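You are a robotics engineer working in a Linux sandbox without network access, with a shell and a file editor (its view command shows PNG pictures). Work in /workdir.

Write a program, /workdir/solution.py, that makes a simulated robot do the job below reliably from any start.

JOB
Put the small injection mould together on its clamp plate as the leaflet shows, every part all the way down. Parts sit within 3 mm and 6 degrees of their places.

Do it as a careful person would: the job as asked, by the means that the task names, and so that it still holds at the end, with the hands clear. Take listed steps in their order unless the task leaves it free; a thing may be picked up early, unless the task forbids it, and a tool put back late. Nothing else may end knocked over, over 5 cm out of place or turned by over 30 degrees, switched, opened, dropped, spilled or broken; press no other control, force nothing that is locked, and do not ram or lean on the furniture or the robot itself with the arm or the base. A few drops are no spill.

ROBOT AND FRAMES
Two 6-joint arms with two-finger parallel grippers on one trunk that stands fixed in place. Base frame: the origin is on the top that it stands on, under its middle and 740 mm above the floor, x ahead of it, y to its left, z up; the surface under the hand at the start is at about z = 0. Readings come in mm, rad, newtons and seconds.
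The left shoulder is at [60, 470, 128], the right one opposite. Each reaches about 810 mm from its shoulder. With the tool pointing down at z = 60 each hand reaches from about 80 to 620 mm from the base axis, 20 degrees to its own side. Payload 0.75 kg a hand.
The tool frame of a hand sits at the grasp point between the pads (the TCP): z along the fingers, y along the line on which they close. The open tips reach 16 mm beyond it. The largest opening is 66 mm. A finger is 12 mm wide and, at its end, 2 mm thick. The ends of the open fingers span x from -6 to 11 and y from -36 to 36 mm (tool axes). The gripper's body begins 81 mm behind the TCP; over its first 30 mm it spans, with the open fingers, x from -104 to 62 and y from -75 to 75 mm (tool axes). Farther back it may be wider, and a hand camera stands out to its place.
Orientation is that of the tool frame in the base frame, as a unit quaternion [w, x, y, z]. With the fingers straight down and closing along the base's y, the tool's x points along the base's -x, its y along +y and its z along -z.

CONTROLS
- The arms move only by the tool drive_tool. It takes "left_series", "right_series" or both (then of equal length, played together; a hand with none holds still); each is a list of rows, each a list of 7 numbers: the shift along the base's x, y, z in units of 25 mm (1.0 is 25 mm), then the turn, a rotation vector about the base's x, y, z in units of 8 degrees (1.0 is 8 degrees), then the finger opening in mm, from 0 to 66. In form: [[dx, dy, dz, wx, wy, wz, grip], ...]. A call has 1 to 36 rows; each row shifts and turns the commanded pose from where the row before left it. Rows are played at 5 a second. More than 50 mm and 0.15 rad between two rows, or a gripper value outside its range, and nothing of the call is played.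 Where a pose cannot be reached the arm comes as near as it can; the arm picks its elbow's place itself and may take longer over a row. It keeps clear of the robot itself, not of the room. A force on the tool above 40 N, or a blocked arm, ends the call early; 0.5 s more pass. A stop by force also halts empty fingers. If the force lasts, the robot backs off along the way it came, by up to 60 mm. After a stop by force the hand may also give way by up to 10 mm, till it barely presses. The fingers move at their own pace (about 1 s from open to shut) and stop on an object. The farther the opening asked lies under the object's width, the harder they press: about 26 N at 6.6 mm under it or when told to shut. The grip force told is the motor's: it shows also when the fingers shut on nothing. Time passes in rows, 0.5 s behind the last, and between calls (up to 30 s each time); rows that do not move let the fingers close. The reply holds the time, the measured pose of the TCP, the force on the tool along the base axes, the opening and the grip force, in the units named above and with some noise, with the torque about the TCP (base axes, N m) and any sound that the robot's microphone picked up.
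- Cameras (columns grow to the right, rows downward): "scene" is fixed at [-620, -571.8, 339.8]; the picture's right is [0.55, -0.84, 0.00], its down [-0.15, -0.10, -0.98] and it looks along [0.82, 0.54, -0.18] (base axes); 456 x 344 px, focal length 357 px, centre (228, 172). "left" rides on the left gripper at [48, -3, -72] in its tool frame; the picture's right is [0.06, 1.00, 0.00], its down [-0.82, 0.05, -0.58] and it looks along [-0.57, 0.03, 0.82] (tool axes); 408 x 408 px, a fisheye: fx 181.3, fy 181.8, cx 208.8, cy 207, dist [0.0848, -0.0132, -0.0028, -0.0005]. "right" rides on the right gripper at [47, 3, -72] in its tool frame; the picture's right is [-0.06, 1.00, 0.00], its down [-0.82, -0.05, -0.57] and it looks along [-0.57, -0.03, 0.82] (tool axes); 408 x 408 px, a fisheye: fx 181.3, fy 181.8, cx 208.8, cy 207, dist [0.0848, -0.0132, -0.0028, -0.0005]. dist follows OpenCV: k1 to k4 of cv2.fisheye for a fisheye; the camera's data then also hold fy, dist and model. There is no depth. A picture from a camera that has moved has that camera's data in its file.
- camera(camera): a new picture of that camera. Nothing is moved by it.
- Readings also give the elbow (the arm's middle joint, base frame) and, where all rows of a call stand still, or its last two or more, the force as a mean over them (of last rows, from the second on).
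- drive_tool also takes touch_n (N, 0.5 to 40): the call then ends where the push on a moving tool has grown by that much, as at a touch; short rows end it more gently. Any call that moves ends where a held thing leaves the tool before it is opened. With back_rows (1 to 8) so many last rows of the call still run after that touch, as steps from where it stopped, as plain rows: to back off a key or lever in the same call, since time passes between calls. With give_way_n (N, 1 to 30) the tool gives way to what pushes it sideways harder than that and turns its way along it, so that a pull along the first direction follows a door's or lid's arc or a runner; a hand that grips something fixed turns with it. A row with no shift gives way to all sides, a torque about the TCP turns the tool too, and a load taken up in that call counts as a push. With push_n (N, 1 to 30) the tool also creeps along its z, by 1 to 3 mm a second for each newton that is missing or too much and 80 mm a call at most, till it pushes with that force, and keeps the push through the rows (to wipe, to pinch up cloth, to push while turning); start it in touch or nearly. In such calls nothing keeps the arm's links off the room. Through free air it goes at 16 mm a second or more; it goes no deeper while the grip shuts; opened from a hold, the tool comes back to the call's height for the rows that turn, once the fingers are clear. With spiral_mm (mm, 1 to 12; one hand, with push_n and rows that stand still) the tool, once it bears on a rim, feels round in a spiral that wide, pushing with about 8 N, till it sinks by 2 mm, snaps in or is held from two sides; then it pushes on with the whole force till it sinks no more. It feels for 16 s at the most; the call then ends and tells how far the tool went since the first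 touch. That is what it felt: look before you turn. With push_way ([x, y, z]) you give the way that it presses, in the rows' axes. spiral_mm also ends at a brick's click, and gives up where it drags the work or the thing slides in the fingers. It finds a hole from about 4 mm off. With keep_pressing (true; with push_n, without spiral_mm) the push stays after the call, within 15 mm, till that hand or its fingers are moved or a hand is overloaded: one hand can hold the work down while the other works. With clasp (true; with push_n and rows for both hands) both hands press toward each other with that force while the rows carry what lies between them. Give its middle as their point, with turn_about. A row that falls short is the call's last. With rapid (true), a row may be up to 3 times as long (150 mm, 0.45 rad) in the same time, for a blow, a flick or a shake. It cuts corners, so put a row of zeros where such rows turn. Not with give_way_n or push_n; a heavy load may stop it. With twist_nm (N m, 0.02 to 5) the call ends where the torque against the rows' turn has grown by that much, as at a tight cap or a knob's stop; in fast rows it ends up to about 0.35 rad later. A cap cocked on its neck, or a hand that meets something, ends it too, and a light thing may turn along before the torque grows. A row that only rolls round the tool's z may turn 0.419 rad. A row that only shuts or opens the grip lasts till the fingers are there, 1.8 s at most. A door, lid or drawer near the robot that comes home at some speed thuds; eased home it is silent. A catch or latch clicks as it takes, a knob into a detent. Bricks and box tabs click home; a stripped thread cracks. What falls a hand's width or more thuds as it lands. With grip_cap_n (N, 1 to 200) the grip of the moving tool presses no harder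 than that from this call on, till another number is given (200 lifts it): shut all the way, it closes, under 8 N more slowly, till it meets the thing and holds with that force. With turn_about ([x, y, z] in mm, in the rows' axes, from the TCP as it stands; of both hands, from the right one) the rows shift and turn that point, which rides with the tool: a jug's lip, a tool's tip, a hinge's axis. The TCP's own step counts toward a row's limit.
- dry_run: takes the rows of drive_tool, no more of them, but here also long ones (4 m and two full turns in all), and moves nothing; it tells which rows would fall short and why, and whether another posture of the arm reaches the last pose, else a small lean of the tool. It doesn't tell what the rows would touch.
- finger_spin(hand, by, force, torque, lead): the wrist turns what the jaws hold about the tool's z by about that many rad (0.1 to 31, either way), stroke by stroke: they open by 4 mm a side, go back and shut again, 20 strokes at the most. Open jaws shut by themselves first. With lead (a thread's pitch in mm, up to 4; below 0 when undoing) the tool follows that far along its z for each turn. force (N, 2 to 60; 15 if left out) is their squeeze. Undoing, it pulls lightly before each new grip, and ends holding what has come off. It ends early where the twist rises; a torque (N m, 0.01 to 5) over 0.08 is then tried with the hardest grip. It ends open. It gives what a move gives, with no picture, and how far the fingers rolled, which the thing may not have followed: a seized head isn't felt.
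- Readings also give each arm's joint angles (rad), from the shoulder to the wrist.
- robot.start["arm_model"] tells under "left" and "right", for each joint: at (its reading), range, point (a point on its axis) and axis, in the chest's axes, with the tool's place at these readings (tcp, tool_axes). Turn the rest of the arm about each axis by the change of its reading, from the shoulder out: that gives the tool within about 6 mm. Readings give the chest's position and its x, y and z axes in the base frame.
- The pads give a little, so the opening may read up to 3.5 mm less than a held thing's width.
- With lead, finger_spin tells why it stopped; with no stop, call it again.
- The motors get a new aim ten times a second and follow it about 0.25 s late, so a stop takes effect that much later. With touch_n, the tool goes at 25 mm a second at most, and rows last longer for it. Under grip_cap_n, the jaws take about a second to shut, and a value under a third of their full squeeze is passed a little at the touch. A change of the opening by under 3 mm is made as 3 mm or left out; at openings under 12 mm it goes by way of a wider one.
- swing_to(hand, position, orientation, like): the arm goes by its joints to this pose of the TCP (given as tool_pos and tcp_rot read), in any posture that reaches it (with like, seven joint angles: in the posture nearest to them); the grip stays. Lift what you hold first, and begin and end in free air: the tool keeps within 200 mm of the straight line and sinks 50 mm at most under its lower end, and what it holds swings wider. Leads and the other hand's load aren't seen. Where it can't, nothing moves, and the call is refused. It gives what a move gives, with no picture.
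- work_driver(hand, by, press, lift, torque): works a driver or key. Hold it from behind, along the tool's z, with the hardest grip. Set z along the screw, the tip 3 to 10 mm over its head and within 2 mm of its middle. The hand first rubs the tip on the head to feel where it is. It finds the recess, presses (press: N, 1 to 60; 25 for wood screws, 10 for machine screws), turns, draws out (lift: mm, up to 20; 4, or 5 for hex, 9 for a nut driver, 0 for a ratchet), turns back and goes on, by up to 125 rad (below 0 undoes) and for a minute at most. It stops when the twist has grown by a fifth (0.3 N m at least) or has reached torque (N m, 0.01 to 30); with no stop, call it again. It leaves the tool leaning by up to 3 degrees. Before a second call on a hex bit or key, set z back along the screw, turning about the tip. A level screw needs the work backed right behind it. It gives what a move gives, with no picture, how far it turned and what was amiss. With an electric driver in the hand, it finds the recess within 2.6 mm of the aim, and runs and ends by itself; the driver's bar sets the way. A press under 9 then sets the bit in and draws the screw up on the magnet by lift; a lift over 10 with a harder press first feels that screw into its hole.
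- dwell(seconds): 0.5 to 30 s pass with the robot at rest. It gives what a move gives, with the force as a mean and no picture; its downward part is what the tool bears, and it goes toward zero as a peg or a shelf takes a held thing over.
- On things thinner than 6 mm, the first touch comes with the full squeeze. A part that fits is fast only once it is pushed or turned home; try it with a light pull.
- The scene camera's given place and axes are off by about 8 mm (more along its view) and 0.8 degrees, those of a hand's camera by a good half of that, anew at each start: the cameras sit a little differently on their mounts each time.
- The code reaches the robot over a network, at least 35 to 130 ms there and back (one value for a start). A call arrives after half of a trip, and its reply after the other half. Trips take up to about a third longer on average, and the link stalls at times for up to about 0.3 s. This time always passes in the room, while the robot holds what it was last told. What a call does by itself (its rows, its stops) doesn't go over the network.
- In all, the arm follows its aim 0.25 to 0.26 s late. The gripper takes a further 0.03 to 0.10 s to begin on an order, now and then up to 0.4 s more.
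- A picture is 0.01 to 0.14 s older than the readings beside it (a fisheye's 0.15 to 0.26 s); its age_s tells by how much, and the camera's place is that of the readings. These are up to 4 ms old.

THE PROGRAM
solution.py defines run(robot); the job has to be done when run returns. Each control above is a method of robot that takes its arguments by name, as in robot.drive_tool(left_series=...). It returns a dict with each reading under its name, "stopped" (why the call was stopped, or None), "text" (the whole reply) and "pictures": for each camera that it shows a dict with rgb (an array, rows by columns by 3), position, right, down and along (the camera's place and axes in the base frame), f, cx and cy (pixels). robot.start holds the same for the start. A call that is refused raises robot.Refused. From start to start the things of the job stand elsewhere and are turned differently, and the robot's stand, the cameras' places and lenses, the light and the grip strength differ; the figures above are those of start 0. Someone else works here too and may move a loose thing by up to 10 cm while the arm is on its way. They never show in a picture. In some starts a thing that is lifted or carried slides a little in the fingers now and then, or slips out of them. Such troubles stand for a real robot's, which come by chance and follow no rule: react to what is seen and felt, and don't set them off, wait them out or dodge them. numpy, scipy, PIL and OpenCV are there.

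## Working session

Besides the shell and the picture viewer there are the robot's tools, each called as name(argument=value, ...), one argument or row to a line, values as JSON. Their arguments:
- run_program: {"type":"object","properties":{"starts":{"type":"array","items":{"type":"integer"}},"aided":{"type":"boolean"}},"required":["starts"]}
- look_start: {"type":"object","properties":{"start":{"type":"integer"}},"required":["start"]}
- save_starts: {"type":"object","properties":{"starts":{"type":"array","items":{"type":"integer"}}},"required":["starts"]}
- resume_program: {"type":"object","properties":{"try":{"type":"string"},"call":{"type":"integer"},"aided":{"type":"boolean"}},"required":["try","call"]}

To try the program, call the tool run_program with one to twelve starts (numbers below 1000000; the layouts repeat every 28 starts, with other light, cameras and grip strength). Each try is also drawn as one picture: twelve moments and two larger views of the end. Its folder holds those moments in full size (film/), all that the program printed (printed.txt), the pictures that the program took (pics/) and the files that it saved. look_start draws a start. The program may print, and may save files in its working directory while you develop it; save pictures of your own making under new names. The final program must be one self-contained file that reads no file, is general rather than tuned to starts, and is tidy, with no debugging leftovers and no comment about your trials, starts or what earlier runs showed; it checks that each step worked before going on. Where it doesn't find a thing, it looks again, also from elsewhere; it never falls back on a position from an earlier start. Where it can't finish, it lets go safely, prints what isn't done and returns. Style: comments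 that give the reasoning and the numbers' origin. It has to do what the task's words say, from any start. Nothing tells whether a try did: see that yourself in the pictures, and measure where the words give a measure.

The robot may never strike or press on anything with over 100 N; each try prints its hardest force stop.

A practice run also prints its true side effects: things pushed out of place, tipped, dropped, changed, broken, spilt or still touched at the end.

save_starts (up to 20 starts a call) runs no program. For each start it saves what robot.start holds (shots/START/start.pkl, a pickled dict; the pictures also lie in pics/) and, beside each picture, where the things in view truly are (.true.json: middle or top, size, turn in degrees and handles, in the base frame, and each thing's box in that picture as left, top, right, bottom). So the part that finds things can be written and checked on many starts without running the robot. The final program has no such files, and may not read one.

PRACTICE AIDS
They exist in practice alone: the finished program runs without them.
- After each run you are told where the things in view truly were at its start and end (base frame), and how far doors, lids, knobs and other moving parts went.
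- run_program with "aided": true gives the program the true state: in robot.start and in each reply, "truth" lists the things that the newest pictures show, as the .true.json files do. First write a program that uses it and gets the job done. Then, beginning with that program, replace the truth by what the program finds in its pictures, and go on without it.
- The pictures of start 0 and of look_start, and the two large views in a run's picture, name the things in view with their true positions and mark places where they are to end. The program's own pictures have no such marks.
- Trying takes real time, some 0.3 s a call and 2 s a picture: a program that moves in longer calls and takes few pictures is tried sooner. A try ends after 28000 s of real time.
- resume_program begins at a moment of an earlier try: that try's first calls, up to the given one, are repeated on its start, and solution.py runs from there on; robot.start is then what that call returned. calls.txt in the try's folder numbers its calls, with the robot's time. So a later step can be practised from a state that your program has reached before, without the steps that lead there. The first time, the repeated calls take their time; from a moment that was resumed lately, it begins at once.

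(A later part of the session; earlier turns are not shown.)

```bash
cd /workdir && ls && wc -l src/*.py && cat mk.sh ed.py && cat src/p1_geom.py src/p2_model.py
```

```text
an1.py
an10.py
an11.py
an12.py
an13.py
an14.py
an15.py
an16.py
an2.py
an3.py
an4.py
an5.py
an6.py
an7.py
an8.py
an9.py
cal.pkl
calls.py
devtail.py
dv.py
e2.py
e3.py
e4.py
e5.py
e6.py
ed.py
explib.py
kin.py
lay.py
mk.sh
mv.py
mv2.py
mv3.py
ob.py
obs.pkl
ov.py
pics
rp.py
runs
shots
sm.py
solution.py
src
start0
t1.py
t2.py
t3.py
t4.py
t5.py
t6.py
t7.py
t8.py
t9.py
tool_list.py
trk.py
v
vl.py
vw.py
   17 src/p0_head.py
  127 src/p1_geom.py
  156 src/p2_model.py
  259 src/p3_vision.py
  300 src/p4_world.py
  204 src/p5_arm.py
  156 src/p6_plan.py
  330 src/p7_job.py
 1549 total
#!/bin/bash
cd /workdir; cat src/p[0-9]*.py > solution.py; [ "$1" = final ] || cat devtail.py >> solution.py; python3 -c "import solution"
def sub(p,*pairs):
    p='/workdir/src/'+p if '/' not in p else p
    s=open(p).read()
    for a,b in pairs:
        assert s.count(a)==1,(p,a,s.count(a))
        s=s.replace(a,b)
    open(p,'w').write(s)
def between(p,a,b,new):
    p='/workdir/src/'+p
    s=open(p).read();i=s.index(a);k=s.index(b,i) if b else len(s)
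    open(p,'w').write(s[:i]+new+s[k:])

# ---------------------------------------------------------------------------------------------
# Poses
# ---------------------------------------------------------------------------------------------

X, Y, Z = np.eye(3)
DEG = np.pi / 180
norm = np.linalg.norm


def grid(*axes):
    return np.array(list(itertools.product(*axes)), float)


def skew(v):
    return np.array([[0, -v[2], v[1]], [v[2], 0, -v[0]], [-v[1], v[0], 0]])


def turn(v):
    """The rotation matrix of a rotation vector."""
    a, k = norm(v) + 1e-12, skew(v)
    return np.eye(3) + np.sin(a) / a * k + 2 * (np.sin(a / 2) / a) ** 2 * k @ k


def rotvec(r):
    return Rotation.from_matrix(r).as_rotvec()


def pose(r=np.eye(3), p=(0, 0, 0)):
    t = np.eye(4)
    t[:3, :3], t[:3, 3] = r, p
    return t


def shift(x=0, y=0, z=0):
    return pose(p=(x, y, z))


def flat(x, y, yaw, z=0):
    return pose(turn(Z * yaw), (x, y, z))


def inverse(t):
    return pose(t[:3, :3].T, -t[:3, :3].T @ t[:3, 3])


def apply(t, points):
    return np.asarray(points) @ t[:3, :3].T + t[:3, 3]


def from_twist(x):
    return pose(turn(x[3:]), x[:3])


def to_twist(t):
    return np.r_[t[:3, 3], rotvec(t[:3, :3])]


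def adjoint(t):
    """Takes a twist in the frame t to the same motion in the frame that t is given in."""
    a = np.zeros((6, 6))
    a[:3, :3] = a[3:, 3:] = t[:3, :3]
    a[:3, 3:] = skew(t[:3, 3]) @ t[:3, :3]
    return a


def wrap(angle, period=2 * np.pi):
    return (angle + period / 2) % period - period / 2


def yaw_of(t):
    return np.arctan2(t[1, 0], t[0, 0])


def tilt_of(t):
    return np.arccos(np.clip(t[2, 2], -1, 1))


def spread(xy, z, tilt, yaw):
    """The covariance of a twist with these standard deviations."""
    return np.diag(np.square([xy, xy, z, tilt, tilt, yaw]))


# ---------------------------------------------------------------------------------------------
# Kinematics. Joints: waist, shoulder, elbow, forearm roll, wrist pitch, wrist roll.
# ---------------------------------------------------------------------------------------------

SIDE = {"left": 1, "right": -1}
# Link lengths from robot.start["arm_model"]. The upper arm is cranked by 60 mm in 300.
UPPER_ARM, CRANK, FOREARM, HAND = 305.9, 0.1959, 300.0, 199.7


def shoulder_of(hand):
    return np.array([60.0, 470.0 * SIDE[hand], 128.0])


def forward(hand, q):
    """The tool's pose, and each joint's motion as a twist in the base frame."""
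    r, p, motions = np.eye(3), shoulder_of(hand), []
    links = (0 * Z, UPPER_ARM * turn(Y * CRANK) @ Z, FOREARM * Z, 0 * Z, 0 * Z, HAND * Z)
    for angle, axis, link in zip(q, (Z, Y, Y, Z, Y, Z), links):
        motions.append(np.r_[skew(p) @ r @ axis, r @ axis])
        r = r @ turn(axis * angle)
        p = p + r @ link
    return pose(r, p), np.array(motions).T


def backward(hand, tool):
    """The joints for a tool pose, elbow up and wrist bent down; None beyond the arm's reach."""
    wrist = tool[:3, 3] - HAND * tool[:3, 2] - shoulder_of(hand)
    c = (wrist @ wrist - UPPER_ARM ** 2 - FOREARM ** 2) / (2 * UPPER_ARM * FOREARM)
    if abs(c) > 1:
        return None
    bend = np.arccos(c)
    waist = np.arctan2(wrist[1], wrist[0])
    lean = (np.arctan2(norm(wrist[:2]), wrist[2])
            - np.arctan2(FOREARM * np.sin(bend), UPPER_ARM + FOREARM * c))
    m = (turn(Z * waist) @ turn(Y * (lean + bend))).T @ tool[:3, :3]
    return np.array([waist, lean - CRANK, bend + CRANK, np.arctan2(m[1, 2], m[0, 2]),
                     np.arccos(np.clip(m[2, 2], -1, 1)), np.arctan2(m[2, 1], -m[2, 0])])


def hand_down(yaw, pitch=0.0):
    """A tool pointing down. Its camera is on the side opposite to yaw; a pitch about the line
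    on which the fingers close leans it toward the camera's side."""
    return turn(Z * yaw) @ turn(-Y * pitch) @ np.diag([-1.0, 1.0, -1.0])


# ---------------------------------------------------------------------------------------------
# The things. Each frame lies in the middle of the underside, x along the mould's length.
# The sizes are measured from camera pictures of the parts.
# ---------------------------------------------------------------------------------------------

class Shape:
    """A box and upright cylinders (x, y, radius, bottom, top), which hide what is behind them,
    and rims (x, y, radius, height): the circles that show as edges. Polished steel mirrors its
    surroundings and often shows no edge: so do all pins, and a round part below the height foot."""

    def __init__(self, name, colour, box=None, cylinders=(), rims=(), outline=None, foot=0):
        self.name, self.colour, self.box, self.foot = name, colour, box, foot
        self.cylinders, self.rims = list(cylinders), list(rims)
        self.round = box is None
        # Length, width and height of the silhouette that the colour search looks for.
        self.outline = outline or box
        self.height = max([box[2] if box else 0] + [c[4] for c in cylinders] + [r[3] for r in rims])
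        self.radius = norm(self.outline[:2]) / 2 if box else self.outline[0] / 2

    def edges(self, eye, step):
        """Points on the edges as seen from eye, their directions, and whether each is a main
        edge, one that can be counted on."""
        pieces = []

        def line(a, b, main):
            a, b = np.array(a, float), np.array(b, float)
            n = max(1, int(norm(b - a) / step))
            along = (np.arange(n)[:, None] + 0.5) / n
            pieces.append((a + (b - a) * along, np.tile((b - a) / norm(b - a), (n, 1)), [main] * n))

        if self.box:
            length, width, height = self.box
            corners = np.array([(1, 1), (-1, 1), (-1, -1), (1, -1)]) * (length / 2, width / 2)
            for a, b in zip(corners, np.roll(corners, 1, axis=0)):
                line((*a, 0), (*b, 0), True)
                line((*a, height), (*b, height), True)
                line((*a, 0), (*a, height), True)
        for x, y, r, bottom, top in self.cylinders:
            distance = np.hypot(eye[0] - x, eye[1] - y)
            for side in (-1, 1) if distance > 1.2 * r else ():
                a = np.arctan2(eye[1] - y, eye[0] - x) + side * np.arccos(r / distance)
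                at = (x + r * np.cos(a), y + r * np.sin(a))
                line((*at, bottom), (*at, top), self.round and bottom >= self.foot)
        for x, y, r, z in self.rims:
            n = max(10, int(2 * np.pi * r / step))
            a = (np.arange(n) + 0.5) * 2 * np.pi / n
            pieces.append((np.c_[x + r * np.cos(a), y + r * np.sin(a), 0 * a + z],
                           np.c_[-np.sin(a), np.cos(a), 0 * a], [self.round and z >= self.foot] * n))
        return [np.concatenate(column) for column in zip(*pieces)]

    def hides(self, eye, points, grown):
        """Which points lie behind the shape, grown by so many mm, as seen from eye."""
        ray = points - eye
        ray[np.abs(ray) < 1e-9] = 1e-9
        spans = []
        if self.box:
            high = np.array(self.box) * (0.5, 0.5, 1) + grown
            a, b = (np.r_[-high[:2], -grown] - eye) / ray, (high - eye) / ray
            spans.append((np.minimum(a, b).max(1), np.maximum(a, b).min(1)))
        for x, y, r, bottom, top in self.cylinders:
            out = eye[:2] - (x, y)
            square, mixed = (ray[:, :2] ** 2).sum(1), ray[:, :2] @ out
            root = np.sqrt(np.maximum(mixed ** 2 - square * (out @ out - (r + grown) ** 2), 0))
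            a, b = (bottom - grown - eye[2]) / ray[:, 2], (top + grown - eye[2]) / ray[:, 2]
            spans.append((np.maximum((-mixed - root) / square, np.minimum(a, b)),
                          np.minimum((-mixed + root) / square, np.maximum(a, b))))
        return np.any([(enter < leave) & (enter < 1) & (leave > 0) for enter, leave in spans], 0)

    def distance(self, points):
        """How far points lie outside the shape, at least."""
        gaps = [np.maximum(norm(points[:, :2] - (x, y), axis=1) - r, points[:, 2] - top - 2)
                for x, y, r, _, top in self.cylinders]
        if self.box:
            gaps.append((np.abs(points) - np.array(self.box) * (0.5, 0.5, 1)).max(1))
        return np.min(gaps, axis=0)


def pair(x, y, *rest):
    return [(x, y, *rest), (-x, -y, *rest)]


DOWELS = pair(0, 17) + pair(62, 19) + pair(62, -19)
CLAMP = Shape("clamp plate", "grey", (190, 84, 16),
              pair(62, 0, 5, 16, 102.5) + [(x, y, 3, 16, 23) for x, y in DOWELS],
              pair(62, 0, 3, 107) + [(x, y, 2, 24) for x, y in DOWELS])
EJECTOR = Shape("ejector pin plate", "red", (94, 52, 14),
                pair(20, 0, 2.5, 14, 77) + pair(38, 0, 3.5, 14, 62.5),
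                pair(0, 17, 3.4, 14) + pair(20, 0, 1.6, 78) + pair(38, 0, 2.3, 64))
SPRING = Shape("return spring", "blue", None, [(0, 0, 7.7, 0, 30)],
               [(0, 0, 7.7, 0), (0, 0, 7.7, 30), (0, 0, 4.9, 30)], (15.4, 15.4, 30))
SPACER = Shape("spacer block", "black", (24, 56, 44), (), [(0, 0, 5.4, 44)] + pair(0, 19, 3.4, 44))
CORE = Shape("core plate", "grey", (150, 56, 20), (),
             pair(62, 0, 5.35, 20) + pair(38, 0, 4.3, 20) + pair(20, 0, 11, 20))
INSERT = Shape("core insert", "copper", None, [(0, 0, 10.5, 0, 10), (0, 0, 6.5, 10, 23.5)],
               [(0, 0, 10.5, 0), (0, 0, 10.5, 10), (0, 0, 6.2, 24), (0, 0, 2.9, 24)], (21, 21, 12))
CAVITY = Shape("cavity plate", "yellow", (150, 56, 22), (), pair(62, 0, 5.35, 22) + [(0, 0, 6, 22)])
BUSH = Shape("sprue bush", "grey", None, [(0, 0, 5.5, 0, 20), (0, 0, 13, 20, 35)],
             [(0, 0, 13, 20), (0, 0, 12.4, 36), (0, 0, 7.4, 36)], (26, 26, 36), foot=34)
RING = Shape("locating ring", "black", None, [(0, 0, 26, 0, 11)],
             [(0, 0, 26, 0), (0, 0, 26, 11), (0, 0, 13.4, 11)], (52, 52, 11))
BLOCK = Shape("parts block", "white", (124, 40, 26))
# Where the springs and the bush stand in the parts block's pockets.
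POCKETS = {SPRING: [shift(-42, 0, 16), shift(-4, 0, 16)], BUSH: [shift(38, 0, 12)]}

# Where a part is gripped: its width there, and how far over its underside the fingertips stay.
GRIPS = {EJECTOR: (52, 5), SPRING: (15.4, 17), SPACER: (56, 26), CORE: (56, 5), INSERT: (13, 14),
         CAVITY: (56, 6), BUSH: (26, 24.5), RING: (52, 3.5)}
# The leaflet's steps: the part, the x and z of its underside on the clamp plate, and the height
# at which it meets the first pin or hole that guides it.
STEPS = [(EJECTOR, 0, 16, 24), (SPRING, 38, 30, 80), (SPRING, -38, 30, 80),
         (SPACER, 62, 16, 107), (SPACER, -62, 16, 107), (CORE, 0, 60, 107),
         (INSERT, 20, 70, 94), (INSERT, -20, 70, 94), (CAVITY, 0, 80, 107),
         (BUSH, 0, 82, 102), (RING, 0, 102, 118)]
OVER = 128.0  # the height of a part's underside when it is brought over the pillars

OPEN = 66.0

# A finger's edges as the hand camera sees them, in tool axes with y counted outward from half
# the opening: the end, the inner edge and the outer one.
FINGER_END = (8.8, -0.1, 16.2), (-0.6, -0.1, 16.1)
FINGER_INNER = (-0.6, -0.1, 16.1), (-23, 6, -45)
FINGER_OUTER = (8.8, 3, 16.2), (16.8, 21, -25)


def on_finger(points, gap, side):
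    return (np.array(points, float) + Y * gap / 2) * (1, side, 1)


class Fingers:
    """The empty fingers, followed like a part: they tell how the camera sits on the hand."""
    name, round, radius = "fingers", False, 60

    def __init__(self, gap):
        points, directions, inward = [], [], []
        for line, n, into in (FINGER_END, 8, Y), (FINGER_INNER, 30, Y), (FINGER_OUTER, 24, -X):
            for side in -1, 1:
                a, b = on_finger(line, gap, side)
                points.append(a + (b - a) * (np.arange(n)[:, None] + 0.75) / (n + 0.5))
                directions += [(b - a) / norm(b - a)] * n
                inward += [into * (1, side, 1)] * n
        self.points, self.directions, self.inward = map(np.vstack, (points, directions, inward))

    def edges(self, eye, step):
        return self.points, self.directions, np.ones(len(self.points), bool)

    def guesses(self, picture, mount):
        """For each of several depths of the camera, the pose that best has the dark fingers
        inside these edges and something lighter outside."""
        light = cv2.GaussianBlur(np.log(picture.rgb.mean(2) + 8), (0, 0), 1.0)
        steps = np.arange(-14, 14.1, 1.0)
        for depth in range(-18, 19, 3):
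            moves = grid(steps, steps, [depth])
            inside, outside = (picture.at(light, picture.project(
                apply(inverse(mount), self.points + k * self.inward) - moves[:, None])) for k in (1.2, -1.2))
            yield inverse(mount @ shift(*moves[np.clip(outside - inside, -0.1, 0.4).mean(1).argmax()]))
```

```bash
cd /workdir && cat src/p3_vision.py src/p4_world.py
```

```text
# ---------------------------------------------------------------------------------------------
# Pictures
# ---------------------------------------------------------------------------------------------

STEEP = 0.72  # things are measured only within 44 degrees of straight down (its cosine)


def ramp(value, zero, one):
    return np.clip((value - zero) / (one - zero), 0, 1)


def camera_pose(data):
    u, _, v = np.linalg.svd(np.array([data["right"], data["down"], data["along"]]).T)
    return pose(u @ v, data["position"])


class Picture:
    """One picture of a hand's fisheye camera."""
    LENS = 208  # px from the centre to the rim of the lens's circle, less its blurred edge

    def __init__(self, data):
        self.rgb = data["rgb"].astype(np.float32)
        self.focal = np.array([data["f"], data["fy"]])
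        self.centre = np.array([data["cx"], data["cy"]])
        self.distortion = np.r_[np.array(data["dist"])[::-1], 1]
        rows, columns = np.indices(self.rgb.shape[:2])
        self.lens = np.hypot(columns - self.centre[0], rows - self.centre[1]) < self.LENS
        self.lens[:3] = self.lens[-3:] = self.lens[:, :3] = self.lens[:, -3:] = False
        self.free = self.lens
        self.colours = None

    def project(self, points):
        off_axis = np.hypot(points[..., 0], points[..., 1]) + 1e-9
        angle = np.arctan2(off_axis, points[..., 2])
        bent = angle * np.polyval(self.distortion, np.minimum(angle ** 2, 2.5))
        return points[..., :2] * (bent / off_axis)[..., None] * self.focal + self.centre

    def rays(self, pixels):
        m = (pixels - self.centre) / self.focal
        angle = bent = norm(m, axis=1) + 1e-9
        for _ in range(6):
            angle = bent / np.polyval(self.distortion, angle ** 2)
        return np.c_[m * (np.sin(angle) / bent)[:, None], np.cos(angle)]

    @staticmethod
    def at(image, pixels):
        """The image's values at these pixels; its border stands for all that lies outside."""
        k = np.clip(np.rint(pixels).astype(int), 0, np.array(image.shape[1::-1]) - 1)
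        return image[k[..., 1], k[..., 0]]

    def mask_fingers(self, mount, gap):
        """Leave out what the fingers cover: all between their edges and the picture's rim."""
        cover = np.zeros(self.lens.shape, np.uint8)
        corners = [(-30, 7, -70), *FINGER_INNER[::-1], *FINGER_OUTER, (24, 22, -40), (24, 70, -40),
                   (40, 70, -80), (20, 15, -90)]
        chain = np.vstack([np.linspace(a, b, 8) for a, b in zip(corners, corners[1:])])
        for side in -1, 1:
            pixels = self.project(apply(inverse(mount), on_finger(chain, gap, side)))
            cv2.fillPoly(cover, [np.rint(pixels).astype(np.int32)], 1)
        self.free = self.lens & (cv2.dilate(cover, np.ones((7, 7), np.uint8)) == 0)

    def classify(self, table):
        """How much each pixel looks like each colour, from 0 to 1. Colours are taken as log
        ratios to the table's, which cancels the camera's gain and cast."""
        r, g, b = np.moveaxis(np.log(cv2.GaussianBlur(self.rgb, (0, 0), 0.8) + 8) - table, 2, 0)
        warm, green = r - b, g - (r + b) / 2
        neutral = ramp(warm, 0.15, 0.28) * ramp(warm, 0.85, 0.65)
        self.colours = {
            "table": ramp(np.abs(warm), 0.26, 0.14) * ramp(g, -0.95, -0.7),
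            "grey": neutral * ramp(g, -1.35, -1.1),
            "white": neutral * ramp(g, -0.25, 0.0),
            "black": ramp(g, -0.65, -0.95) * ramp(np.abs(warm - 0.25), 0.5, 0.3),
            "blue": ramp(warm, -0.2, -0.4),
            "red": ramp(warm, 0.7, 1.0) * ramp(green, -0.25, -0.4),
            "yellow": ramp(warm, 0.8, 1.1) * ramp(green, 0.05, 0.2),
            "copper": ramp(warm, 0.5, 0.75) * ramp(np.abs(green + 0.08), 0.3, 0.18)}

    def table_colour(self, camera):
        """The log colour of the table, which fills most of the ground between the arms."""
        ground = np.array(list(itertools.product(range(40, 240, 5), range(-380, 380, 5), [0])))
        pixels = self.project(apply(inverse(camera), ground))
        logs = np.log(self.at(self.rgb, pixels)[self.at(self.free, pixels)] + 8)
        bluish = logs[:, 2] - logs[:, 0]
        return np.median(logs[np.abs(bluish - np.percentile(bluish, 70)) < 0.06], axis=0)

    def patch(self, colour, camera, height):
        """The points at this height that show the colour, as far as they are seen from above."""
        pixels = np.argwhere((self.colours[colour] > 0.5) & self.free)[:, ::-1]
        rays = self.rays(pixels) @ camera[:3, :3].T
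        rays = rays[rays[:, 2] < -STEEP]
        return camera[:3, 3] + rays * (height - camera[2, 3]) / rays[:, 2:]

    def find_edges(self, pixels, normals, reach):
        """The strongest edge within reach of each pixel, nearer ones preferred: how far along
        the normal it lies, its strength, and whether the picture gets lighter across it."""
        steps = np.arange(-reach - 1, reach + 1.25, 0.5)
        profile = 0
        for aside in -1, 0, 1:
            middle = pixels + aside * normals[:, ::-1] * (-1, 1)
            m = (middle[:, None] + steps[:, None] * normals[:, None]).astype(np.float32)
            profile = profile + cv2.remap(self.rgb, m[..., 0], m[..., 1], cv2.INTER_CUBIC) / 3
        change, steps = profile[:, 2:] - profile[:, :-2], steps[1:-1]
        slope = norm(change, axis=2)
        peak = (slope[:, 1:-1] >= slope[:, 2:]) & (slope[:, 1:-1] > slope[:, :-2])
        score = (slope * np.exp(-0.85 * (steps / reach) ** 2))[:, 1:-1] * peak
        i, k = np.arange(len(pixels)), score.argmax(1) + 1
        before, top, after = slope[i, k - 1], slope[i, k], slope[i, k + 1]
        vertex = 0.25 * (before - after) / np.minimum(before - 2 * top + after, -1e-6)
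        found = peak[i, k - 1]
        return (steps[k] + vertex) * found, top * found, np.sign(change[i, k].sum(1))


def search(picture, camera, shape, floor=0.0):
    """Where the shape may stand upright at that height: (score, pose), the best first.
    A place scores by the shape's colour inside its silhouette and the table's around it."""
    length, width, height = shape.outline
    colour, eye = picture.colours[shape.colour], camera[:3, 3]
    if shape.round:
        a = np.arange(16) * np.pi / 8
        normals = np.c_[np.cos(a), np.sin(a)]
        border = normals * length / 2
        inner = np.vstack([border * k for k in ((0.65, 0.85) if shape in (RING, BUSH) else (0.4, 0.75))])
    else:
        u, v = np.linspace(-0.42, 0.42, 7) * length, np.linspace(-0.38, 0.38, 5) * width
        border = np.array([(x, s * width / 2) for s in (-1, 1) for x in u]
                          + [(s * length / 2, y) for s in (-1, 1) for y in v])
        normals = np.repeat([(0, -1), (0, 1), (-1, 0), (1, 0)], (7, 7, 5, 5), axis=0)
        inner = np.array(list(itertools.product(u, v)))

    def score(places, margin):
        c, s = np.cos(places[:, 2:]), np.sin(places[:, 2:])

        def turned(p):
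            return np.stack([c * p[:, 0] - s * p[:, 1], s * p[:, 0] + c * p[:, 1]], -1)

        def mean(image, xy, z):
            points = np.dstack([xy, floor + z + 0 * xy[..., 0]])
            pixels = picture.project(apply(inverse(camera), points))
            seen = picture.at(picture.free, pixels)
            # What can't be seen counts a little against a place.
            return (picture.at(image, pixels) * seen).sum(1) / (seen.sum(1) + 0.3 * (~seen).sum(1))

        middle, out = places[:, None, :2], turned(normals)
        edge = middle + turned(border)
        # The silhouette runs along the foot of the sides that face the camera, else along the top.
        level = np.where(((eye[:2] - edge) * out).sum(2) > 0, shape.foot, height)
        inside = (mean(colour, middle + turned(inner), height)
                  + mean(colour, edge - margin * out, level)) / 2
        around = mean((picture.colours["table"] + 1 - colour) / 2, edge + (margin + 1) * out, level)
        return inside * around ** 2

    seeds = picture.patch(shape.colour, camera, floor + height)[:, :2]
    if shape is RING:
        seeds = np.vstack([seeds + (20, 0), seeds - (0, 20)])
    grid = min(12, width / 4, length / 4)
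    seeds = np.unique(np.rint(seeds / grid), axis=0) * grid
    seeds = seeds[on_table(seeds)]
    yaws = [0.0] if shape.round else np.arange(18) * 10 * DEG
    places = np.array([(x, y, yaw) for x, y in seeds for yaw in yaws]).reshape(-1, 3)
    if not len(places):
        return []
    scores = np.concatenate([score(p, 0.7 * grid)
                             for p in np.array_split(places, len(places) // 2000 + 1)])
    moves = np.array(list(itertools.product((0, -1, 1), (0, -1, 1), (0, -1, 1)[:len(yaws)])))
    found = []
    while len(found) < 4 and scores.max() > 0.1:
        best = places[scores.argmax()]
        scores[norm(places[:, :2] - best[:2], axis=1) < 0.75 * min(length, width)] = 0
        for size in 0.7, 0.5, 0.35, 0.25, 0.15, 0.1:
            near = best + moves * size * (grid, grid, 10 * DEG)
            weights = np.exp(40 * score(near, max(2, size * grid)))
            best = weights @ near / weights.sum()
        found.append((score(best[None], 3)[0], flat(*best, floor)))
    return sorted(found, key=lambda f: -f[0])


def on_table(xy):
    """Within an arm's reach of the middle, and off the post and the arms' feet."""
    feet = norm(np.c_[xy[:, 0] - 60, np.abs(xy[:, 1]) - 470], axis=1)
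    return ((xy[:, 0] > -220) & (xy[:, 0] < 480) & (np.abs(xy[:, 1]) < 560)
            & (norm(xy, axis=1) > 50) & (feet > 85))


def in_view(picture, shape, place, others):
    """The edge points that nothing hides of a shape at this place in the camera's frame: the
    points, their pixels and normals in the picture, whether they belong to the main body, and
    which share they are of what would show with nothing but the shape's fellows in the way."""
    eye = inverse(place)[:3, 3]
    points, directions, main = shape.edges(eye, min(max(1.0, norm(eye) / 70), shape.radius / 4))
    ahead = apply(place, points)
    pixels = picture.project(ahead)
    along = picture.project(ahead + 0.1 * directions @ place[:3, :3].T) - pixels
    length = norm(along, axis=1) + 1e-9
    normals = along[:, ::-1] * (-1, 1) / length[:, None]
    # An edge that points at the camera has no usable direction.
    front = length > 0.025 * picture.focal[0] / norm(ahead, axis=1)
    if isinstance(shape, Fingers):
        keep = front & picture.at(picture.lens, pixels)
        return points[keep], pixels[keep], normals[keep], main[keep], keep.mean()
    front &= ~shape.hides(eye, points, -0.15)
    keep = front & picture.at(picture.free, pixels)
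    for other, camera, grown, fellow in others:
        hidden = other.hides(camera[:3, 3], apply(camera, ahead), grown)
        keep &= ~hidden
        front &= ~(hidden & fellow)
    share = (keep & main).sum() / max(1, (front & main).sum())
    points, pixels, normals, main = points[keep], pixels[keep], normals[keep], main[keep]
    # Blur merges edges that run within 3.5 px of each other: only a silhouette counts there.
    apart = pixels[None] - pixels[:, None]
    across = np.abs((apart * normals[:, None]).sum(2))
    crowded = ((across > 0.2) & (across < 3.5) & (np.abs(normals @ normals.T) > 0.9)
               & ((apart ** 2).sum(2) - across ** 2 < 2.0) & (main[None] >= main[:, None]))
    beside = [shape.hides(eye, eye + 999 * picture.rays(pixels + s * normals) @ place[:3, :3], 0)
              for s in (-0.5, 0.5)]
    keep = ~crowded.any(1) | (beside[0] != beside[1])
    return points[keep], pixels[keep], normals[keep], main[keep], share


class Fit:
    """A shape's pose in the camera's frame, drawn onto the picture's edges from a first guess.

    info, pull: the Gauss-Newton terms of the edges alone, for a twist of the fitted pose.
    seen: how many edge points lie in view, share: which part of the outline that is.
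    support: the part of them that has an edge, in the direction of motion where that is least.
    """

    def __init__(self, picture, shape, guess, expected, covariance, others, reaches):
        self.pose, self.support, self.seen, self.share = guess, 0.0, 0, 0.0
        # Blur makes dark areas a fraction of a pixel smaller; that is the seventh unknown.
        prior = np.zeros((7, 7))
        prior[:6, :6], prior[6, 6] = np.linalg.inv(covariance), 1 / 0.25 ** 2
        for reach in reaches:
            points, pixels, normals, main, self.share = in_view(picture, shape, self.pose, others)
            self.seen = len(points)
            if self.seen < 12:
                return
            offset, strength, lighter = picture.find_edges(pixels, normals, reach)
            ahead = apply(self.pose, points)
            moved = [picture.project(ahead + 0.01 * axis) for axis in self.pose[:3, :3].T]
            slide = np.stack([((m - pixels) * normals).sum(1) / 0.01 for m in moved], axis=1)
            rows = np.c_[slide, np.cross(points, slide), lighter]
            # Edges scatter by 0.3 px, and neighbours err alike: one in eight is independent.
            clear = ramp(strength, 4, 14) * np.where(main, 1, 0.5) / 8 / 0.3 ** 2
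            astray, step = np.r_[to_twist(inverse(expected) @ self.pose), 0], np.zeros(7)
            for scale in reach / np.array([2, 3, 4, 4]):
                weight = clear / (1 + ((offset - rows @ step) / scale) ** 2) ** 2
                info, pull = rows.T @ (rows * weight[:, None]), rows.T @ (weight * offset)
                step = np.linalg.solve(info + prior, pull - prior @ astray)
            self.pose = self.pose @ from_twist(step[:6])
        blur = info[:6, 6] / (info[6, 6] + prior[6, 6])
        self.info = info[:6, :6] - np.outer(blur, info[6, :6])
        self.pull = pull[:6] - blur * pull[6] - self.info @ step[:6]
        hit = (np.abs(offset - rows @ step) < 0.9) & (strength > 6)
        planar = rows[:, [0, 1] if shape.round else [0, 1, 5]] * np.where(main, 1, 0.4)[:, None]
        whole = planar.T @ planar
        whole += 0.01 * np.diag(np.diag(whole) + 1e-6)
        self.support = np.linalg.eigvals(
            np.linalg.solve(whole, planar[hit].T @ planar[hit])).real.min()

# ---------------------------------------------------------------------------------------------
# What is known: one Kalman filter over the poses of all things and the errors of both arms
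# ---------------------------------------------------------------------------------------------

ON_TABLE = spread(0.0, 0.15, 0.001, 0.0)  # how exactly a thing lies flat on what bears it
ANYWHERE = spread(40.0, 0.0, 0.0, 0.5)


class Body:
    """A pose in the frame of a parent: a body, a hand, or the table if there is none."""

    def __init__(self, world, shape, local=None, parent=None, covariance=np.zeros((6, 6))):
        self.world, self.shape, self.slot = world, shape, world.enrol(self, 6)
        self.put(local, parent, covariance)
        self.lost = local is None

    def put(self, local, parent, covariance):
        self.local, self.parent, self.lost = local, parent, False
        self.world.covariance[self.slot] = self.world.covariance[:, self.slot] = 0
        self.loosen(covariance)

    def loosen(self, covariance):
        self.world.covariance[self.slot, self.slot] += covariance

    def known(self):
        return self.local is not None and (not isinstance(self.parent, Body) or self.parent.known())

    def pose(self):
        return self.parent.pose() @ self.local if self.parent else self.local

    def motion(self):
        """How the body moves, as a twist in the base frame, with each of the filter's states."""
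        m = self.parent.motion() if self.parent else np.zeros((6, len(self.world.covariance)))
        m[:, self.slot] = adjoint(self.pose())
        return m

    def correct(self, change):
        if self.local is not None:
            self.local = self.local @ from_twist(change)


class Hand:
    """Where a hand truly is. Each joint is off its reading by a fixed angle and by a small
    one that changes with posture and load; the camera sits a little off its nominal mount."""
    FIXED, VARYING = np.array([1.3, 1.2, 1.2, 2.5, 2.5, 2.5]) * DEG, 0.005

    def __init__(self, world, name, q, camera):
        self.world, self.name, self.q = world, name, q
        self.slot, self.errors, self.q_seen = world.enrol(self, 12), np.zeros(12), q
        world.covariance[self.slot, self.slot] = np.diag(np.r_[self.FIXED, [self.VARYING] * 6] ** 2)
        self.nominal_mount = inverse(forward(name, q)[0]) @ camera
        self.camera = Body(world, None, self.nominal_mount, self, spread(3.5, 5.5, 0.008, 0.008))
        self.fingers = Body(world, None, np.eye(4), self)
        self.table = self.picture = None

    def load(self):
        return next((b for b in self.world.bodies if b.parent is self), None)

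    def offset(self):
        return self.errors[:6] + self.errors[6:]

    def pose(self, q=None):
        return forward(self.name, (self.q if q is None else q) + self.offset())[0]

    def joints_for(self, tool):
        """The readings at which the tool truly has this pose; None beyond reach."""
        q = backward(self.name, tool)
        return None if q is None else q - self.offset()

    def motion(self):
        m = np.zeros((6, len(self.world.covariance)))
        m[:, self.slot] = np.tile(forward(self.name, self.q + self.offset())[1], 2)
        return m

    def correct(self, change):
        self.errors += change

    def loosen(self):
        slot = slice(self.slot.start, self.slot.start + 6)
        self.world.covariance[slot, slot] += np.diag(self.FIXED / 2) ** 2

    def forget(self, kept):
        """Let the varying errors fade: kept is their correlation with what they were."""
        slot = slice(self.slot.start + 6, self.slot.stop)
        self.errors[6:] *= kept
        self.world.covariance[slot] *= kept
        self.world.covariance[:, slot] *= kept
        self.world.covariance[slot, slot] += np.eye(6) * self.VARYING ** 2 * (1 - kept ** 2)


class World:
    def __init__(self):
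        self.covariance, self.members = np.zeros((0, 0)), []
        self.clamp, self.block = Body(self, CLAMP), Body(self, BLOCK)
        loose = [Body(self, s) for s in (CORE, CAVITY, EJECTOR, RING, SPACER, SPACER, INSERT, INSERT)]
        pocketed = [Body(self, shape, place, self.block, spread(0.6, 0.2, 0.02, 0.01))
                    for shape, places in POCKETS.items() for place in places]
        self.bodies = [self.clamp, self.block] + loose + pocketed

    def enrol(self, member, size):
        start = len(self.covariance)
        self.covariance = np.pad(self.covariance, (0, size))
        self.members.append(member)
        return slice(start, start + size)

    def relative(self, hand, body):
        """The body's pose in the camera's frame, and how its twist follows the states."""
        t = body.pose()
        return (inverse(hand.camera.pose()) @ t,
                adjoint(inverse(t)) @ (body.motion() - hand.camera.motion()))

    def doubt(self, hand, body):
        """By how many mm the body may be off its expected place in the camera's frame."""
        rows = self.relative(hand, body)[1][:2]
        return np.sqrt(np.trace(rows @ self.covariance @ rows.T))

    def update(self, hand, body, fit):
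        """An iterated Kalman update with a fitted pose. That is trusted to 0.1 mm at best, and
        less where edges are missing, since the rest may then be the wrong ones."""
        floor = spread(0.1, 0.15, 0.0012, 0.001) * (1 + 8 * ramp(fit.support, 0.9, 0.4)) ** 2
        soften = np.linalg.inv(np.eye(6) + fit.info @ floor)
        info, pull, total = soften @ fit.info, soften @ fit.pull, np.zeros(len(self.covariance))
        for _ in range(3):
            expected, rows = self.relative(hand, body)
            cross = self.covariance @ rows.T
            gain = cross @ np.linalg.inv(np.eye(6) + info @ rows @ cross)
            change = gain @ (info @ (to_twist(inverse(expected) @ fit.pose) + rows @ total) + pull) - total
            for member in self.members:
                member.correct(change[member.slot])
            total += change
        self.covariance -= gain @ info @ cross.T
        self.covariance = (self.covariance + self.covariance.T) / 2

    def fit(self, hand, picture, body, slack=0.0, guess=None, reach=None):
        """Fit a body's edges, from its expected pose or a guess; slack widens the prior.
        The fit's surprise is its distance from the expected pose in standard deviations."""
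        expected, rows = self.relative(hand, body)
        covariance = rows @ self.covariance @ rows.T + spread(0.3, 0.3, 0.004, 0.004)
        if reach is None:
            doubt = np.sqrt(np.trace(covariance[:3, :3])) * picture.focal[0] / norm(expected[:3, 3])
            reach = min(14, 2.5 + 1.5 * doubt)
        reaches = [r for r in (14, 10, 7, 5, 3.5) if r < reach] + [2.5, 2.0]
        fit = Fit(picture, body.shape, expected if guess is None else guess, expected,
                  4 * covariance + slack, self.in_front(hand, body), [reach] + reaches)
        astray = to_twist(inverse(expected) @ fit.pose)
        if body.shape.round:
            astray[5] = 0
        fit.surprise = np.sqrt(astray @ np.linalg.solve(covariance, astray))
        return fit

    def fit_widely(self, hand, picture, body, tries, slack=0.0, guess=None):
        """The best supported of many fits that begin at poses drawn from what is to be expected.
        A guess from the colour search fixes the bearing and the yaw, but not distance and tilt."""
        expected, rows = self.relative(hand, body)
        doubt = rows @ self.covariance @ rows.T + slack
        if guess is None:
            best, guess = self.fit(hand, picture, body, slack), expected
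        else:
            best, ray = self.fit(hand, picture, body, slack, guess, 4), inverse(guess)[:3, 3]
            info = np.diag([0, 0, 0, 0, 0, 1 / 0.02 ** 2])
            info[:3, :3] = (np.eye(3) - np.outer(ray, ray) / (ray @ ray)) / 1.5 ** 2
            doubt = np.linalg.solve(np.eye(6) + doubt @ info, doubt)
        if best.seen < 12 and not np.any(slack):
            return best
        for x in np.random.default_rng(0).multivariate_normal(np.zeros(6), doubt, tries, "ignore"):
            if best.support > 0.92:
                break
            fit = self.fit(hand, picture, body, slack, guess @ from_twist(1.3 * x), 4)
            best = max(best, fit, key=lambda f: f.support * f.seen ** 0.25)
        return best

    def in_front(self, hand, body):
        """What may hide a body: each shape, the camera in its frame, a margin, and whether it
        is a fellow on the same clamp plate."""
        camera, others = hand.camera.pose(), []

        def cone(b):
            ray = apply(b.pose(), Z * b.shape.height / 2) - camera[:3, 3]
            size = np.hypot(b.shape.radius, b.shape.height / 2)
            return ray / norm(ray), np.arcsin(min(1, size / norm(ray)))

        for b in self.bodies if body in self.bodies else ():
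            if b is not body and b.known() and not b.lost:
                (ray, angle), (other_ray, other_angle) = cone(body), cone(b)
                if ray @ other_ray > np.cos(angle + other_angle):
                    others.append((b.shape, inverse(b.pose()) @ camera, 0.4 if b.parent else 1.0,
                                   body is self.clamp and b.parent is body))
        return others

    def share_from(self, hand, q, body):
        """How much of a body's outline the hand's camera would see from these joints."""
        kept, hand.q = hand.q, q
        hand.picture.mask_fingers(hand.camera.local, hand.gap)
        share = in_view(hand.picture, body.shape, self.relative(hand, body)[0], self.in_front(hand, body))[4]
        hand.q = kept
        return share

    def see(self, hand, data, gap):
        """Take in a picture. Returns the bodies that it confirms."""
        picture = hand.picture = Picture(data)
        q = backward(hand.name, camera_pose(data) @ inverse(hand.nominal_mount))
        hand.q = q + np.rint((hand.q - q) / (2 * np.pi)) * 2 * np.pi
        # Gravity does the same to the arm at any angle of the waist, and nearly so of the last joint.
        hand.forget(np.exp(-norm((hand.q - hand.q_seen) * (0.5, 1.5, 1.5, 1, 1, 0.3)) ** 2 - 0.005))
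        hand.q_seen = hand.q
        if not hand.load() and gap > OPEN - 2:
            self.see_fingers(hand, picture, gap)
        picture.mask_fingers(hand.camera.local, gap)
        if hand.table is None:
            hand.table = picture.table_colour(hand.camera.pose())
        picture.classify(hand.table)
        seen = []
        # The big things come first: they settle where the camera is, so that small ones, which
        # have twins, are not mistaken for each other.
        for body in sorted(self.bodies, key=lambda b: (b.parent is not hand, -b.shape.radius)):
            if body.known() and self.doubt(hand, body) > 8 > body.shape.radius - 30:
                continue
            if (body.known() and self.follow(hand, picture, body)
                    or body.lost and body.parent is None and self.discover(hand, picture, body, seen)):
                seen.append(body)
        return seen

    def see_fingers(self, hand, picture, gap):
        """Settle how the camera sits on the hand. That doesn't change, so one clear view does."""
        if hand.fingers.shape is None:
            hand.fingers.shape = Fingers(gap)
            fit = max((self.fit(hand, picture, hand.fingers, guess=guess, reach=3.5)
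                       for guess in hand.fingers.shape.guesses(picture, hand.nominal_mount)),
                      key=lambda f: f.support)
            if fit.support > 0.84:
                self.update(hand, hand.fingers, fit)
            else:
                hand.fingers.shape = None

    def follow(self, hand, picture, body):
        """Confirm a body where it is expected; if it should show well but doesn't, it is lost."""
        if isinstance(body.parent, Hand) and body.parent is not hand:
            return False
        ray = body.pose()[:3, 3] - hand.camera.pose()[:3, 3]
        if body.parent is not hand and -ray[2] < STEEP * norm(ray):
            return False
        fit = self.fit_widely(hand, picture, body, 8 if self.doubt(hand, body) < 3.5 else 40)
        if fit.seen < 16 or fit.share < 0.25:
            return False
        if fit.support > 0.8 and 4.5 < fit.surprise < 9:
            # This is the thing all right, so it was nudged or the arm sags more than thought.
            body.loosen(spread(1.0, 0.3, 0.003, 0.015))
            hand.forget(0.5)
            fit = self.fit(hand, picture, body, guess=fit.pose, reach=2.5)
        if fit.support > 0.5 and fit.surprise < (6 if fit.support > 0.8 else 4.5):
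            self.update(hand, body, fit)
            body.lost = False
            return True
        if fit.share > 0.6 and body.parent is None:
            body.lost = True
        return False

    def discover(self, hand, picture, body, seen):
        """Search the picture for a thing that stands on the table, not yet seen or moved."""
        camera = hand.camera.pose()
        taken = [b for b in self.bodies if b.known() and body not in (b, b.parent) and b.parent is not hand
                 and (b in seen or b.shape is body.shape and not b.lost)]
        places = [place for score, place in search(picture, camera, body.shape) if score > 0.5]
        # A clamp plate with parts on it is known by the uppermost plate, which has no table round it.
        for plate in [b for b in self.bodies if b.parent is body and b.shape.radius > 50]:
            places += [place @ inverse(plate.local)
                       for score, place in search(picture, camera, plate.shape, plate.local[2, 3]) if score > 0.15]
        for place in places:
            if any(norm(place[:2, 3] - b.pose()[:2, 3]) < (20 if b in seen else 35) for b in taken):
                continue
            before, other_way = body.local, place @ flat(0, 0, np.pi)
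            if before is not None and abs(wrap(yaw_of(place) - yaw_of(before))) > np.pi / 2:
                place = other_way
            elif before is None and body is self.block:
                springs = picture.patch("blue", inverse(place) @ camera, 38)[:, :2]
                springs = springs[(np.abs(springs) < (62, 16)).all(1)]
                if len(springs) < 10:
                    continue
                place = place if springs[:, 0].mean() < 0 else other_way
            guess = inverse(camera) @ place
            if before is not None and norm(place[:2, 3] - before[:2, 3]) < 50:
                fit = self.fit_widely(hand, picture, body, 16, guess=guess)
                if fit.support > 0.55 and fit.surprise < 4.5:
                    self.update(hand, body, fit)
                    body.lost = False
                    return True
            body.put(place, None, ON_TABLE + ANYWHERE)
            fit = self.fit_widely(hand, picture, body, 16, guess=guess)
            if fit.support > 0.85 and fit.surprise > 4.5 and body.shape.radius > 50:
                # A plate that fits this well does lie flat: it is the hand that was misjudged.
                hand.loosen()
                fit = self.fit(hand, picture, body, guess=fit.pose, reach=2.5)
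            if fit.support > 0.55 and fit.share > 0.6 and fit.surprise < 4.5:
                self.update(hand, body, fit)
                return True
            body.put(before, None, ON_TABLE + spread(2, 0, 0, 0.03))
            body.lost = True
        return False
```

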